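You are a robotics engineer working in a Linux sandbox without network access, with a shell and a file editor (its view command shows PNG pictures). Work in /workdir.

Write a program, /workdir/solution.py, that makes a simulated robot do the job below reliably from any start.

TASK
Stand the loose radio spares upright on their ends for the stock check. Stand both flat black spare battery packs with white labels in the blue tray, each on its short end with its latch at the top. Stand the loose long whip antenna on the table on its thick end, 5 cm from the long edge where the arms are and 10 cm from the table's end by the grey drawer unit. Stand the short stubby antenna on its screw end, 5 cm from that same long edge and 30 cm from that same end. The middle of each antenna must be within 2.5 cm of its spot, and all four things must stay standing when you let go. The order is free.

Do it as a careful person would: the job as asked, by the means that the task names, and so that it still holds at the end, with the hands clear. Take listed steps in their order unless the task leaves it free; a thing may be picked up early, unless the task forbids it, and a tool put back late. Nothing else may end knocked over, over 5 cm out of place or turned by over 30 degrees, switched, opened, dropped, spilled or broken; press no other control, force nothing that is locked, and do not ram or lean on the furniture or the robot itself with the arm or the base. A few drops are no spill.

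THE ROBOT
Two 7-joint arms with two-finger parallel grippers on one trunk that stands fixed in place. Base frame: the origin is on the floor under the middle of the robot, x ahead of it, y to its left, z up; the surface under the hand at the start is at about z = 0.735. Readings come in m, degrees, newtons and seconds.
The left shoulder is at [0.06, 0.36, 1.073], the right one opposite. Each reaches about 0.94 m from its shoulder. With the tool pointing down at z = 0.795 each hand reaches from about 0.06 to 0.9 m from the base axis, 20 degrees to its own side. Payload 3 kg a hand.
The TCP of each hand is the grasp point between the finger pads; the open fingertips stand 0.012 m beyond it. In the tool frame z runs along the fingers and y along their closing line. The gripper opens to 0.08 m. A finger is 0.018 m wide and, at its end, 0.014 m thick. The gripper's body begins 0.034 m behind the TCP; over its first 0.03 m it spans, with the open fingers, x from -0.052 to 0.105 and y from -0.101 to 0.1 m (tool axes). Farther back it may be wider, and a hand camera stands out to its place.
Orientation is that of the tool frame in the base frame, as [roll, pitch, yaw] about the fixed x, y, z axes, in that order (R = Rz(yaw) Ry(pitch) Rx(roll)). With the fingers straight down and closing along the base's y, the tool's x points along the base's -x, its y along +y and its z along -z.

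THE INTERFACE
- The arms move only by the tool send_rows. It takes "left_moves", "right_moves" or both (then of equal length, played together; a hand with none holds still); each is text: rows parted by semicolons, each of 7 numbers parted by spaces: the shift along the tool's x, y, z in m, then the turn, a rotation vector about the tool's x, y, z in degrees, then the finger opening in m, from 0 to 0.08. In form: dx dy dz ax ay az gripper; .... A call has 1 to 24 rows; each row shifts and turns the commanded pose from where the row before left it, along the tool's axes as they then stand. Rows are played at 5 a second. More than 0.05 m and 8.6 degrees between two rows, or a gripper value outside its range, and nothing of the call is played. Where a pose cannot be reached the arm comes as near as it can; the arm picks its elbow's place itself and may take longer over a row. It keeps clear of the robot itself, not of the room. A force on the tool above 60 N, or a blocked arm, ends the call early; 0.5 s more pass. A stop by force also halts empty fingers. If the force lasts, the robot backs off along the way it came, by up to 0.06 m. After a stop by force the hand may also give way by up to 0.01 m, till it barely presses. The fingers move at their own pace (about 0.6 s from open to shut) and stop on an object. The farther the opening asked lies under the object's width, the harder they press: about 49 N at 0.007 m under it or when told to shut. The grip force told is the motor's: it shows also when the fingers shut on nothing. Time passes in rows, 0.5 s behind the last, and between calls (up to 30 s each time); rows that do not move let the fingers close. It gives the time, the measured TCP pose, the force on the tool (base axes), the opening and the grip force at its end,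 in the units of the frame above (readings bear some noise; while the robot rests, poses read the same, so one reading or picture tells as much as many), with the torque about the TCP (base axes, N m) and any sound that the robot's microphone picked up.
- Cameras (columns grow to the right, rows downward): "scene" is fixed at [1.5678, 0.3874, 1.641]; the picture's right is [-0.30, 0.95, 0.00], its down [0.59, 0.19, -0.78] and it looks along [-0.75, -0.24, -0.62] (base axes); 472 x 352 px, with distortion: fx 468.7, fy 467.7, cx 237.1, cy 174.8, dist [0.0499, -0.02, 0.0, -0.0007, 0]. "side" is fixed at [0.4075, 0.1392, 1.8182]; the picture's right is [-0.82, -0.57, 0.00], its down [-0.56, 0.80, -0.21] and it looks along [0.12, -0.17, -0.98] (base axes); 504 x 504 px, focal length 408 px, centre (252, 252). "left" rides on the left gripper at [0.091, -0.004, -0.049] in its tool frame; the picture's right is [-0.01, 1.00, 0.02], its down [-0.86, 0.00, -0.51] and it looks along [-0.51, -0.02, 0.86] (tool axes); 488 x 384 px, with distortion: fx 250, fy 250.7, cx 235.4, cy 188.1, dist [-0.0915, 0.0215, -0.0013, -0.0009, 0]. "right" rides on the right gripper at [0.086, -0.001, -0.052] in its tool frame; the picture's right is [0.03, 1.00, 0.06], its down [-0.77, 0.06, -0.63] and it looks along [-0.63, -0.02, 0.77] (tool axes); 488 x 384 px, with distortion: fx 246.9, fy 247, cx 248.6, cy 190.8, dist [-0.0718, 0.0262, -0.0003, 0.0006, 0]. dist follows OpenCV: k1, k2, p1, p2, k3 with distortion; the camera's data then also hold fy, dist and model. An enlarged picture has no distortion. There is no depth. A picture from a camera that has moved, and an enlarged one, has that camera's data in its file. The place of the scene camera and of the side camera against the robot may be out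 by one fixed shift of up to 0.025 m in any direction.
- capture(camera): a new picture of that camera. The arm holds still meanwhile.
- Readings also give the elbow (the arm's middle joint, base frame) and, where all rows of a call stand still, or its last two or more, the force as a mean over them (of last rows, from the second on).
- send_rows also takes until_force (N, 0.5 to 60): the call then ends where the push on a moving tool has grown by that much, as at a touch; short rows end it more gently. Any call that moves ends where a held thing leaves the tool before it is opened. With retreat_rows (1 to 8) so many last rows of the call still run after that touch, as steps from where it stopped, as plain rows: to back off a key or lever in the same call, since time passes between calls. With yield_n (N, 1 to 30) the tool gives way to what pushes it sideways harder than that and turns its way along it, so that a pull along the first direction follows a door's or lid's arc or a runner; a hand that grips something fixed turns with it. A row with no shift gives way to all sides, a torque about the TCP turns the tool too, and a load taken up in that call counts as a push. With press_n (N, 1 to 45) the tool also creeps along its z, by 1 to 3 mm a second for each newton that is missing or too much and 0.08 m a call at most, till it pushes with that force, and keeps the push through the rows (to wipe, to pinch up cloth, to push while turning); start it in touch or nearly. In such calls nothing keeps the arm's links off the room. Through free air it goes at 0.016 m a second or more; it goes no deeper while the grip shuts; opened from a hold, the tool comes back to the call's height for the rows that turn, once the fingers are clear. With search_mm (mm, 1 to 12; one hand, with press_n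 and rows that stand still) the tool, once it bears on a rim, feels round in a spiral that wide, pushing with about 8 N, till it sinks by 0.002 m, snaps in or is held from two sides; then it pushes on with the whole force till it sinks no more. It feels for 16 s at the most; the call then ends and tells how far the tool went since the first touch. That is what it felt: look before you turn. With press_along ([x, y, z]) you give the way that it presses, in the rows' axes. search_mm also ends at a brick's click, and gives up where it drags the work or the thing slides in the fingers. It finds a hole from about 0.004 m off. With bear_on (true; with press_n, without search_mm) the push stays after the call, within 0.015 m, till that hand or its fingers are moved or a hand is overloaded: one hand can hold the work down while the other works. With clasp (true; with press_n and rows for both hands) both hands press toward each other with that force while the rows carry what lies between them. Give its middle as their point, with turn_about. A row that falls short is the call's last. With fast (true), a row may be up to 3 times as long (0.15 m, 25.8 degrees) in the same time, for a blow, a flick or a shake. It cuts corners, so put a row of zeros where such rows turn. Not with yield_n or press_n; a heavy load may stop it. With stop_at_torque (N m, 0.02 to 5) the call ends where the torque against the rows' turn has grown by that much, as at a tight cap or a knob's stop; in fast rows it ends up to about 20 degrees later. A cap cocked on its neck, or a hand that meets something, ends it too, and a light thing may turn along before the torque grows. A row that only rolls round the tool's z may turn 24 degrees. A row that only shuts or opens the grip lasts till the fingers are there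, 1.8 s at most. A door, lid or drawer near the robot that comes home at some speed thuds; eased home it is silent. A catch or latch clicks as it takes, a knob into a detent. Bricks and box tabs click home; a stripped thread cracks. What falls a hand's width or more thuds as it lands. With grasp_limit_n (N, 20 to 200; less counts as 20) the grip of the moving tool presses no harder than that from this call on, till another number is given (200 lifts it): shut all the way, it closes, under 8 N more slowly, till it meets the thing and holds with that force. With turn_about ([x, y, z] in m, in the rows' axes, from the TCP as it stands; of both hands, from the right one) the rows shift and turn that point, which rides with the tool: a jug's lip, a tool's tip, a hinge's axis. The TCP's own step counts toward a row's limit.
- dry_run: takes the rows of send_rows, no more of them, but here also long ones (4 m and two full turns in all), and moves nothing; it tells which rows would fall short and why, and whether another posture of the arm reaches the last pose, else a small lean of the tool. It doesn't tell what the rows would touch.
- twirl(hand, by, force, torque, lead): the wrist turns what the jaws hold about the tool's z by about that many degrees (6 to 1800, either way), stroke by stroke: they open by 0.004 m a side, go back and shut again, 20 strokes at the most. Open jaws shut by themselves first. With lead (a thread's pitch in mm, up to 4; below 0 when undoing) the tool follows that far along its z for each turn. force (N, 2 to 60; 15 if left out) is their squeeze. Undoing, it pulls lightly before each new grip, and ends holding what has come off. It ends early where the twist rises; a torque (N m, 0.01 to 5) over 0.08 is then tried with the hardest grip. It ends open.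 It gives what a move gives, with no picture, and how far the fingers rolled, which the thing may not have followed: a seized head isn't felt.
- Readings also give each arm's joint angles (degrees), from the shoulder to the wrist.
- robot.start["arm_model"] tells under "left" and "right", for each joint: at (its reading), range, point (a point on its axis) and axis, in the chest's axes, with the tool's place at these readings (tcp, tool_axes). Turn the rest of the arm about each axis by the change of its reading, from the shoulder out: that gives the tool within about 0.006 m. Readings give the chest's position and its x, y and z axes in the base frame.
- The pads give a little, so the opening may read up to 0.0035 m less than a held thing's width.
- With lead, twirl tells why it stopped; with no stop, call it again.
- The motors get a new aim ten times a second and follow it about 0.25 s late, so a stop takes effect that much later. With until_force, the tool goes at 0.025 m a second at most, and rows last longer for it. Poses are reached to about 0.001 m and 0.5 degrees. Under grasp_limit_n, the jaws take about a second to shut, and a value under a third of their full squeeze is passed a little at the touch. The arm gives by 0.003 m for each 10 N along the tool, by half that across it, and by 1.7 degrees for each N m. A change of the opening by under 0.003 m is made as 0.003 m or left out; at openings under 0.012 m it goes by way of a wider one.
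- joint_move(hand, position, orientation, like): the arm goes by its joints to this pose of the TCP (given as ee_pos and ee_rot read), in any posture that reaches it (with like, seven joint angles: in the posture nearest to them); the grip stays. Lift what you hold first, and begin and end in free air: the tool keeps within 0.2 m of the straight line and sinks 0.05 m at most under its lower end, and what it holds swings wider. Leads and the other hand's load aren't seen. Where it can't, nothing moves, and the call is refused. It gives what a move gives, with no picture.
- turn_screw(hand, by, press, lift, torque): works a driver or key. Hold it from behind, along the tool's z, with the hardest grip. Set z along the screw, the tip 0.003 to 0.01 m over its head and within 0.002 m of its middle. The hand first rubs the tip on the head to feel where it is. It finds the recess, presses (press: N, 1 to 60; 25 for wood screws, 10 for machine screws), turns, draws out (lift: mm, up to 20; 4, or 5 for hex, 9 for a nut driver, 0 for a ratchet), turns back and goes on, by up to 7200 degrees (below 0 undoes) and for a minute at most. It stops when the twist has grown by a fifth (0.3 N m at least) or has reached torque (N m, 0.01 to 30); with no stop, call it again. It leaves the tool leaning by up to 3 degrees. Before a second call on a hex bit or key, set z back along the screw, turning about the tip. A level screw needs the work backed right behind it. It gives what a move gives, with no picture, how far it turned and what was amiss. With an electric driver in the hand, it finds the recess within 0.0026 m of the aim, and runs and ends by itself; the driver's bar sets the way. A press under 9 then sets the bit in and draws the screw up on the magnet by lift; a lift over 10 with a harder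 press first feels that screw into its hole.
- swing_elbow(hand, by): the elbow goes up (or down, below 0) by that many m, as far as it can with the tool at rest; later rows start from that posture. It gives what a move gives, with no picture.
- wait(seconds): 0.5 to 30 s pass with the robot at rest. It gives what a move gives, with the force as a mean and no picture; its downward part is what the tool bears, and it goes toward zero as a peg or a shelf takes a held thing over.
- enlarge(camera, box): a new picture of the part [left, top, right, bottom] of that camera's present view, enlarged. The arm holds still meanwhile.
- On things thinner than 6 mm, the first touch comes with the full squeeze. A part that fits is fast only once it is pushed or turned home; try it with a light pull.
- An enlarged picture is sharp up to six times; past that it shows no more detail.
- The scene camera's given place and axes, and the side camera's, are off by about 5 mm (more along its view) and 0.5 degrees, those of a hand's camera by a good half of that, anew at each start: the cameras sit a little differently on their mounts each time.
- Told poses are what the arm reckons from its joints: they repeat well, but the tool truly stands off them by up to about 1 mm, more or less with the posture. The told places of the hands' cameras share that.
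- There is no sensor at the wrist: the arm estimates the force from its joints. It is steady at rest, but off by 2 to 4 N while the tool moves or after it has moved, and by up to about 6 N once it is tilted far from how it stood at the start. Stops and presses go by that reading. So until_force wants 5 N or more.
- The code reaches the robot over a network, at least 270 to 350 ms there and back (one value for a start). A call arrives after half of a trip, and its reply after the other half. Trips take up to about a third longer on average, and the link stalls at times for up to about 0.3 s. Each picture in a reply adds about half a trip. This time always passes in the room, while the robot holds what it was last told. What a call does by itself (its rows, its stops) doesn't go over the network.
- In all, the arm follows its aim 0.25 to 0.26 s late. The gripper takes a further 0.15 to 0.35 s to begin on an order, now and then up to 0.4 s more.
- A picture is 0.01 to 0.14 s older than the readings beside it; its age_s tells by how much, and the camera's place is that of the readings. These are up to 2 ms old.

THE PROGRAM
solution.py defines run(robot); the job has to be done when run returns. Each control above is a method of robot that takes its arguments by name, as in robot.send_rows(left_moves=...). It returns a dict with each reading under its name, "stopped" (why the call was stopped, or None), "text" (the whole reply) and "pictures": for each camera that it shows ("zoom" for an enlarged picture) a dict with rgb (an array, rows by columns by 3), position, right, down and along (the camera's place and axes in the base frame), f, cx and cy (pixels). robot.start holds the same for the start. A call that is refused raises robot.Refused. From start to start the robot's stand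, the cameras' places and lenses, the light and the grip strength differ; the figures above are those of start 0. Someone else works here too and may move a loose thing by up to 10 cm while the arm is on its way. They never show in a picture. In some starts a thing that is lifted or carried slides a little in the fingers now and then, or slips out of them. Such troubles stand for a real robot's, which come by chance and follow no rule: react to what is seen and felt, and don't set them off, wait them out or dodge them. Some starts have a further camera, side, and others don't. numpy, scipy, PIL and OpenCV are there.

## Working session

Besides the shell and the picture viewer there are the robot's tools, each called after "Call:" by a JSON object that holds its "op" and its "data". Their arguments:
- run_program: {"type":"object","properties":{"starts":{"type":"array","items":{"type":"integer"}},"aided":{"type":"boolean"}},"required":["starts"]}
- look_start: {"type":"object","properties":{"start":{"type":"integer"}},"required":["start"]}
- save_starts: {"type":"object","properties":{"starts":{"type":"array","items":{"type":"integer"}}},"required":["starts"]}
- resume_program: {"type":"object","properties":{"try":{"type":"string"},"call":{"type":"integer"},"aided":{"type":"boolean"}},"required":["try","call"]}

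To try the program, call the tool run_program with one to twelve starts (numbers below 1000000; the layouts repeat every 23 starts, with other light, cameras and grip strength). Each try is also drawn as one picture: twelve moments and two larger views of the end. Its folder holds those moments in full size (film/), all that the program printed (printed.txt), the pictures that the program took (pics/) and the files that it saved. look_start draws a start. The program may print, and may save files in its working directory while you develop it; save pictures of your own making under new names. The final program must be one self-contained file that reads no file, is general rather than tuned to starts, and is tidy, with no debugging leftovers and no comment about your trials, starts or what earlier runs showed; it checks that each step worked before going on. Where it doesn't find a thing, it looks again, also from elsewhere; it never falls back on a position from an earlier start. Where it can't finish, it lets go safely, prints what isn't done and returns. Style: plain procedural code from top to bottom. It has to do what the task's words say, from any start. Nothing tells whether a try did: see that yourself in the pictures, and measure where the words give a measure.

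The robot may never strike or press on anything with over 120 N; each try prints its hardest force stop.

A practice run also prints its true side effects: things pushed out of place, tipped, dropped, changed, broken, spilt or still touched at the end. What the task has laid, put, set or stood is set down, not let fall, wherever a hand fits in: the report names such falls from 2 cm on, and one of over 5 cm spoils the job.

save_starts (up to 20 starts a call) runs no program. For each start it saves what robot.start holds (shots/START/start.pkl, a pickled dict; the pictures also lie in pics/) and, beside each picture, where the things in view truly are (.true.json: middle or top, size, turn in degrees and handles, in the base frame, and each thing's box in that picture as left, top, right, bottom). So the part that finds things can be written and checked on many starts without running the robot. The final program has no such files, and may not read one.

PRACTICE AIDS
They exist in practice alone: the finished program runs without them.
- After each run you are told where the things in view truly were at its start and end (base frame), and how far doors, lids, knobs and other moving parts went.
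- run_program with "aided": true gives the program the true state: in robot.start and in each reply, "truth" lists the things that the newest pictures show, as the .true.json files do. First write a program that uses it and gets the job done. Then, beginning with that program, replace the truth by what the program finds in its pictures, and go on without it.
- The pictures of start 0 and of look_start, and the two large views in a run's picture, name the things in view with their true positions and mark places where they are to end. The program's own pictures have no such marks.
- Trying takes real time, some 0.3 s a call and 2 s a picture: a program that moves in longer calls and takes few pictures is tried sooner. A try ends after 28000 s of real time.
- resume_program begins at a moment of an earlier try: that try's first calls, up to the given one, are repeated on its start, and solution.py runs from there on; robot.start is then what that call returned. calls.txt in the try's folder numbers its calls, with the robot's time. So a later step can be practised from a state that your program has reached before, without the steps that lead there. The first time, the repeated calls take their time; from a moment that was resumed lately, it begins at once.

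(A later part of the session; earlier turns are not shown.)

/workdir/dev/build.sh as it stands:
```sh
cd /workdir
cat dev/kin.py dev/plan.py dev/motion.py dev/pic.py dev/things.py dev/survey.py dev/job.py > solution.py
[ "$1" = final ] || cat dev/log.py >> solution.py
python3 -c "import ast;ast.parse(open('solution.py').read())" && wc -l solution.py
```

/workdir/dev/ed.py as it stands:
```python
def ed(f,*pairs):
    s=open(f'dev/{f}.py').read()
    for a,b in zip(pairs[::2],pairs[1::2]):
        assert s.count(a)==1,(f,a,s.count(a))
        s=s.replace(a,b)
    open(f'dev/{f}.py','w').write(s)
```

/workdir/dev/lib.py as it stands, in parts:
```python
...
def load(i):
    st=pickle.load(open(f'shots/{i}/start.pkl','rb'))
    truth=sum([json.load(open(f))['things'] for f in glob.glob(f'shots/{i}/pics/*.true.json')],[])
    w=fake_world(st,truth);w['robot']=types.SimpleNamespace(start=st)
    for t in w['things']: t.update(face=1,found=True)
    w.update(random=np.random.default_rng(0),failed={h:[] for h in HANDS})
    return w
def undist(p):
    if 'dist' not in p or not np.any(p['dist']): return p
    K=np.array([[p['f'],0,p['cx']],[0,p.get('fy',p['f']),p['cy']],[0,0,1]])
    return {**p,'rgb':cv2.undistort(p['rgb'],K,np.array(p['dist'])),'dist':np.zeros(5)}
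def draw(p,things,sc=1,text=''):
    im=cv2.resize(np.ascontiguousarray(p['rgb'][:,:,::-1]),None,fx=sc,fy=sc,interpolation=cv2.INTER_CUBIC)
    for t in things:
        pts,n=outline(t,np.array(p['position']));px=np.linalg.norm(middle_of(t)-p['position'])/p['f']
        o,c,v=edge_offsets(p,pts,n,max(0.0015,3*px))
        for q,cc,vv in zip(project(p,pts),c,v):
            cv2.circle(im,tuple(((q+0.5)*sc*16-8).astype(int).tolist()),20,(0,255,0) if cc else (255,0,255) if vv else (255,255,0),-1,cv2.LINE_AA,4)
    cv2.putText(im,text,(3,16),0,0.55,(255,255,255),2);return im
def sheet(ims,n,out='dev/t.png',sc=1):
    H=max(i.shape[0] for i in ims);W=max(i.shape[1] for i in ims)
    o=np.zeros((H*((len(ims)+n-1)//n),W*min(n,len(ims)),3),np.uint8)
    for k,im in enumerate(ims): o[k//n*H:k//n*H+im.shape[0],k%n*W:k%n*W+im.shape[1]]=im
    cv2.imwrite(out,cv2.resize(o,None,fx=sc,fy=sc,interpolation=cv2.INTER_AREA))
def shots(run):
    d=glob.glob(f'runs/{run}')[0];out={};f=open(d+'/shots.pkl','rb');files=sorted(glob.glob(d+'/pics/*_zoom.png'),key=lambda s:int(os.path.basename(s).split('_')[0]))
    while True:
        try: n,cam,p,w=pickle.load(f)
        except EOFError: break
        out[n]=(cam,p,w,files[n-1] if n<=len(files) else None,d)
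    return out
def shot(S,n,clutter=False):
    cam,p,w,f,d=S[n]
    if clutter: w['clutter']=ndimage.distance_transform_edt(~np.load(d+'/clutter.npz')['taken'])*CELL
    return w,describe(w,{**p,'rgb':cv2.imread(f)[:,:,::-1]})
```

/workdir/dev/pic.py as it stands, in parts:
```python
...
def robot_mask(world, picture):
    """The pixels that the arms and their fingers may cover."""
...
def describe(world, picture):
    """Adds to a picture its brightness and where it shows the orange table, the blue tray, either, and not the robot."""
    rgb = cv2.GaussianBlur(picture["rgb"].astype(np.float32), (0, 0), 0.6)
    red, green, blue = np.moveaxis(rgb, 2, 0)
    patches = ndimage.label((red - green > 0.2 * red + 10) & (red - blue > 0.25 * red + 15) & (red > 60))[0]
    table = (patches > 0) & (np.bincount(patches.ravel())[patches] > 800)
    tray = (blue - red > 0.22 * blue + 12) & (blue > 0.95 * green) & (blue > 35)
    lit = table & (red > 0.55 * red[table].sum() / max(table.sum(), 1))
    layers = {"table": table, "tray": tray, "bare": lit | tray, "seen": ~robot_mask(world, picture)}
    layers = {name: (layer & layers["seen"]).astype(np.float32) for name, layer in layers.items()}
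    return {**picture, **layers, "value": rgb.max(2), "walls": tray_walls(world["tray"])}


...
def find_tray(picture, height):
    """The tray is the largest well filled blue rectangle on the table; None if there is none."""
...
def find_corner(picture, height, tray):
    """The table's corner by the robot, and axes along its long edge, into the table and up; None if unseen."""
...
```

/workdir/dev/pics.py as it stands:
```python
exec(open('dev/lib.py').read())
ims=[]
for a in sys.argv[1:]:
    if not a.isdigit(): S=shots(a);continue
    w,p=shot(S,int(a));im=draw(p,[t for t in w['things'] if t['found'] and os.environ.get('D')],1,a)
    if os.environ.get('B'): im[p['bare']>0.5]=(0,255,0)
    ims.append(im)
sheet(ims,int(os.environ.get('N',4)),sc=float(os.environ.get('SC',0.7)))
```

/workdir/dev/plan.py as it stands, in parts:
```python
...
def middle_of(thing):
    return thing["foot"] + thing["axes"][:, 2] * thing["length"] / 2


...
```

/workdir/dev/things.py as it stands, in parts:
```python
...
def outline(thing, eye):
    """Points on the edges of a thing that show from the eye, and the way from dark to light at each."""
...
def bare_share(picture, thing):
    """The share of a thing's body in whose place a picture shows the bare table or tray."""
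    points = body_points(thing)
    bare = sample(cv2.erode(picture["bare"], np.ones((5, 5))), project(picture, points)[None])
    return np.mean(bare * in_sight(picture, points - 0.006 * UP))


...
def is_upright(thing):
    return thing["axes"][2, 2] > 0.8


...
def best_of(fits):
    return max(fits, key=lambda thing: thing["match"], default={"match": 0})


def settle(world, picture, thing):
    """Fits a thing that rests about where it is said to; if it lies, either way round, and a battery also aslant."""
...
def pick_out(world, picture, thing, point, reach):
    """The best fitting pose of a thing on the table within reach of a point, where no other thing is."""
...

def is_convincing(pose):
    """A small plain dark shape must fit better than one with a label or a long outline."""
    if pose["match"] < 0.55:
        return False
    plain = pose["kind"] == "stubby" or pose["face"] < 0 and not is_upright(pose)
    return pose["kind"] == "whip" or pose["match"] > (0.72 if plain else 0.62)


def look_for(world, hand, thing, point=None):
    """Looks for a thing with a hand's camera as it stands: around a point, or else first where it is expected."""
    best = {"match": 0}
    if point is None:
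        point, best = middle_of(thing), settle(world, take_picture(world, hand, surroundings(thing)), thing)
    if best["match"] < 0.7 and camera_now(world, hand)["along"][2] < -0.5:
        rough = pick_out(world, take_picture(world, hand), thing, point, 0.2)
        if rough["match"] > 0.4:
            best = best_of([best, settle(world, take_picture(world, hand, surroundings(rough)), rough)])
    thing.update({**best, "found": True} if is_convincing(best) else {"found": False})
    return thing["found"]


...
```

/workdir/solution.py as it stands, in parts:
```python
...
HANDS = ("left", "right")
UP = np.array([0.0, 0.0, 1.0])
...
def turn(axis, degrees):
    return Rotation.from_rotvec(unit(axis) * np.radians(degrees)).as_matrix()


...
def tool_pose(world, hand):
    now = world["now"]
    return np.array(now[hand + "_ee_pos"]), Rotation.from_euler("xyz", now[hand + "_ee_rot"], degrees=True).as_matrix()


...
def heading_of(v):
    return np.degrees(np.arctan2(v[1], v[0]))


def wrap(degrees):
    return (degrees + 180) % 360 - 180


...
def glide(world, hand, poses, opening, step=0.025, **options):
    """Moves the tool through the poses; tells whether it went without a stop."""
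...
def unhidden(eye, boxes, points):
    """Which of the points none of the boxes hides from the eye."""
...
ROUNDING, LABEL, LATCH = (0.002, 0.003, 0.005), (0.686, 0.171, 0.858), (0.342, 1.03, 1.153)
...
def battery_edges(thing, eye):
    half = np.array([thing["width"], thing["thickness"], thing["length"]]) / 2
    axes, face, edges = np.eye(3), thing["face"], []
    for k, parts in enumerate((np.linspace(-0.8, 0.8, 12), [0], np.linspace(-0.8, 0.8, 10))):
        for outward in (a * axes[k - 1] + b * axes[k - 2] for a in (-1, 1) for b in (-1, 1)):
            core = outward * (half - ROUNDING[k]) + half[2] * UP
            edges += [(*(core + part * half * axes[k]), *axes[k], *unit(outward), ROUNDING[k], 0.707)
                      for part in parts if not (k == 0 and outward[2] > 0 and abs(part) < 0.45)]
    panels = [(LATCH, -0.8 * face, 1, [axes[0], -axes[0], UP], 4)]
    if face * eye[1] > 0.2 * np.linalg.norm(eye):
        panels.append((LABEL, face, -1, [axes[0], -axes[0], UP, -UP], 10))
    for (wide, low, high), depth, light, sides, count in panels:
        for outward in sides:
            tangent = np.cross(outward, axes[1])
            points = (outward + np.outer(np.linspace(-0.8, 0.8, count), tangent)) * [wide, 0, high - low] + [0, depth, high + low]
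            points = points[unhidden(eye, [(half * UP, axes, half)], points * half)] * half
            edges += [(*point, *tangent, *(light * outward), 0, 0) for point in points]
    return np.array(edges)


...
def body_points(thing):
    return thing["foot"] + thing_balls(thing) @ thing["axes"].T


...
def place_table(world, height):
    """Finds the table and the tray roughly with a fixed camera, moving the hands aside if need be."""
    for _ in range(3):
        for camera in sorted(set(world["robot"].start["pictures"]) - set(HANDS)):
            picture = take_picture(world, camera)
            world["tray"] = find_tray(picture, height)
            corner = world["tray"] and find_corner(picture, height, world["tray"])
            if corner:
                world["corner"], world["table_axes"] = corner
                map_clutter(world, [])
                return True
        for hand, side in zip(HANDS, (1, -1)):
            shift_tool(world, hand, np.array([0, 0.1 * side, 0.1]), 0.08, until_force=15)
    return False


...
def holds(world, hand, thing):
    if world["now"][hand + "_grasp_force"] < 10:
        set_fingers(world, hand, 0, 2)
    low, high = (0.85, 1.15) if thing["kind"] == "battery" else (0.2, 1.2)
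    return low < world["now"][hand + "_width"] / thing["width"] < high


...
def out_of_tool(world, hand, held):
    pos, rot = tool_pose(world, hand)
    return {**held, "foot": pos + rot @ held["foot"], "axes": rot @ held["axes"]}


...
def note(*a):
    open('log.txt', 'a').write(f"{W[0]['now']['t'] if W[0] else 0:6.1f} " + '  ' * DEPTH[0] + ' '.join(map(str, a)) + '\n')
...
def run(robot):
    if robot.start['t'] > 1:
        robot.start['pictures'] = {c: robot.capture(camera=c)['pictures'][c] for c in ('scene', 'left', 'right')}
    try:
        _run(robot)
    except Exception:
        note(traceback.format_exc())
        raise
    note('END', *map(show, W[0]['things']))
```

View /workdir/dev/t.png

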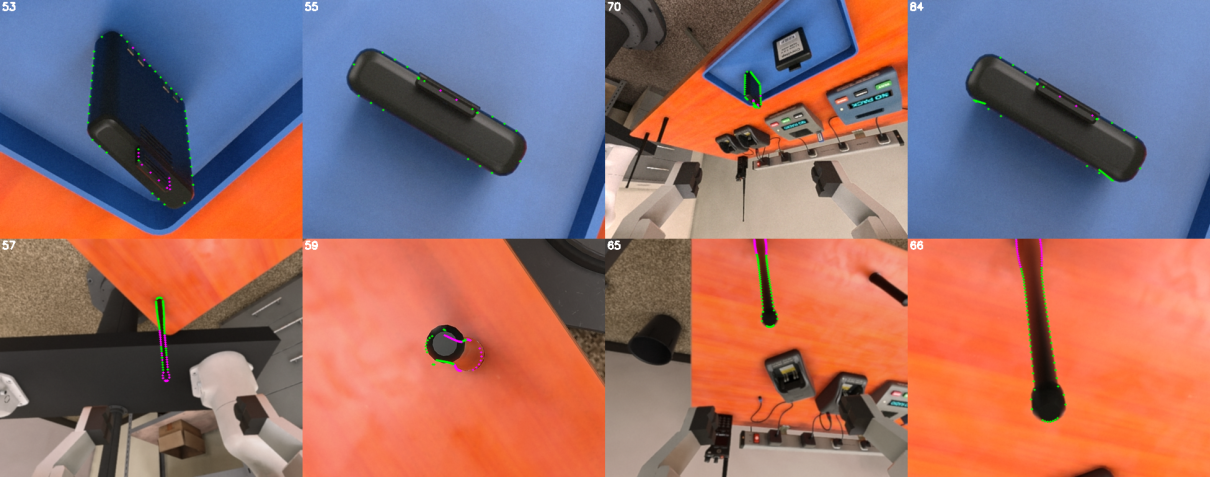

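```bash
cd /workdir && cat > /tmp/e3.py <<'EOF'
exec(open('dev/ed.py').read())
ed('things', '''def is_convincing(pose):
    """A small plain dark shape must fit better than one with a label or a long outline."""
    if pose["match"] < 0.55:
        return False
    plain = pose["kind"] == "stubby" or pose["face"] < 0 and not is_upright(pose)
    return pose["kind"] == "whip" or pose["match"] > (0.72 if plain else 0.62)
''', '''def is_convincing(pose, before):
    """A thing that still stands where it stood needs the least proof, and a small plain dark shape the most."""
    if pose["match"] < 0.4:
        return False
    if "foot" in before and is_upright(before) and is_upright(pose) and np.linalg.norm(pose["foot"] - before["foot"]) < 0.012:
        return True
    plain = pose["kind"] == "stubby" or pose["face"] < 0 and not is_upright(pose)
    return pose["match"] > (0.55 if pose["kind"] == "whip" else 0.72 if plain else 0.6)
''', 'if is_convincing(best) else', 'if is_convincing(best, thing) else')
ed('pic', '''    lit = table & (red > 0.55 * red[table].sum() / max(table.sum(), 1))
    layers = {"table": table, "tray": tray, "bare": lit | tray, "seen": ~robot_mask(world, picture)}
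''', '''    lit = [area & (colour > 0.55 * colour[area].sum() / max(area.sum(), 1)) for area, colour in ((table, red), (tray, blue))]
    layers = {"table": table, "tray": tray, "bare": lit[0] | lit[1], "seen": ~robot_mask(world, picture)}
''')
EOF
python3 /tmp/e3.py; sh dev/build.sh; cat dev/fake.py | head -30; ls shots | wc -l; grep -h '=look_for.*stubby.*True' runs/0{12,13,14,20}*/log.txt | grep -o 't[0-9.]* f\S* m[0-9.]*' | sort -k3 | head -5
```

```text
1432 solution.py

def fake_world(start, truth):
    T=[t for t in truth if t['name']=='long table front strip'][0]
    s=T['size'][0]/1.28;u=level(T['yaw']+180);v=level(T['yaw']+90)
    world={'now':start,'arms':{h:read_arm(start,h) for h in HANDS}}
    world['rest']={h:rest_posture(world['arms'][h]) for h in HANDS}
    c=world['corner']=np.array(T['top'])-u*0.67*s-v*0.135*s
    world['table_axes']=np.stack([u,v,UP],1)
    U,V,Z=np.meshgrid(*[np.arange(a,b,CELL) for a,b in zip(GRID_LOW,GRID_HIGH)],indexing='ij')
    U,V=U/s,V/s
    world['free']=~(((U>0.24)&(U<0.95)&(V>0.285)&(V<0.47)&(Z<np.minimum(0.10,0.035+(V-0.285)*0.7)))|((V>0.58)&(U>0))|((U>1.0)&(V>0.2)))
    world['clutter']=ndimage.distance_transform_edt(world['free'])*CELL;world['scene_error']=np.zeros(6)
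    world['tray']={'middle':c+s*(0.74*u+0.09*v),'axes':np.stack([u,-v,UP],1),'half':np.array([0.14,0.085])*s}
    world['things']=[]
    for kind,pu,pv,d,L,W,H in (('battery',0.53,0.222,v,0.074,0.059,0.015),('battery',0.43,0.233,v,0.074,0.059,0.015),('stubby',0.32,0.224,v,0.097,0.016,0.016),('whip',0.151,0.199,u,0.221,0.016,0.016)):
        m=c+s*(pu*u+pv*v)+UP*H/2
        near=[np.array(t['centre']) for t in truth if 'centre' in t and np.linalg.norm(t['centre']-m)<0.015]
        if near: m[:2]=near[0][:2]
        world['things'].append({'kind':kind,'foot':m-d*L*s/2,'axes':lying_axes(heading_of(d)),'length':L*s,'width':W*s,'thickness':H*s})
    return world
def table_point(world,u,v,z=0.0):
    return world['corner']+world['table_axes']@[u,v,z]
60
t91.0 f1 m0.55
t0.0 f-1 m0.60
t0.0 f1 m0.61
t91.0 f1 m0.64
t0.0 f1 m0.66
```

Call:
{"op": "save_starts", "data": {"starts": [100,101,102,103,104,105,106,107,108,109,110,111,112,113,114,115,116,117,118,119]}}

```text
shots/100: start.pkl, pics/000_scene.true.json, pics/000_right.true.json, pics/000_left.true.json, pics/000_side.true.json
shots/101: start.pkl, pics/000_scene.true.json, pics/000_right.true.json, pics/000_left.true.json, pics/000_side.true.json
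shots/102: start.pkl, pics/000_scene.true.json, pics/000_right.true.json, pics/000_left.true.json, pics/000_side.true.json
shots/103: start.pkl, pics/000_scene.true.json, pics/000_right.true.json, pics/000_left.true.json, pics/000_side.true.json
shots/104: start.pkl, pics/000_scene.true.json, pics/000_right.true.json, pics/000_left.true.json, pics/000_side.true.json
shots/105: start.pkl, pics/000_scene.true.json, pics/000_right.true.json, pics/000_left.true.json, pics/000_side.true.json
shots/106: start.pkl, pics/000_scene.true.json, pics/000_right.true.json, pics/000_left.true.json, pics/000_side.true.json
shots/107: start.pkl, pics/000_scene.true.json, pics/000_right.true.json, pics/000_left.true.json, pics/000_side.true.json
shots/108: start.pkl, pics/000_scene.true.json, pics/000_right.true.json, pics/000_left.true.json, pics/000_side.true.json
shots/109: start.pkl, pics/000_scene.true.json, pics/000_right.true.json, pics/000_left.true.json, pics/000_side.true.json
shots/110: start.pkl, pics/000_scene.true.json, pics/000_right.true.json, pics/000_left.true.json, pics/000_side.true.json
shots/111: start.pkl, pics/000_scene.true.json, pics/000_right.true.json, pics/000_left.true.json, pics/000_side.true.json
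shots/112: start.pkl, pics/000_scene.true.json, pics/000_right.true.json, pics/000_left.true.json, pics/000_side.true.json
shots/113: start.pkl, pics/000_scene.true.json, pics/000_right.true.json, pics/000_left.true.json, pics/000_side.true.json
shots/114: start.pkl, pics/000_scene.true.json, pics/000_right.true.json, pics/000_left.true.json, pics/000_side.true.json
shots/115: start.pkl, pics/000_scene.true.json, pics/000_right.true.json, pics/000_left.true.json, pics/000_side.true.json
shots/116: start.pkl, pics/000_scene.true.json, pics/000_right.true.json, pics/000_left.true.json, pics/000_side.true.json
shots/117: start.pkl, pics/000_scene.true.json, pics/000_right.true.json, pics/000_left.true.json, pics/000_side.true.json
shots/118: start.pkl, pics/000_scene.true.json, pics/000_right.true.json, pics/000_left.true.json, pics/000_side.true.json
shots/119: start.pkl, pics/000_scene.true.json, pics/000_right.true.json, pics/000_left.true.json, pics/000_side.true.json
```

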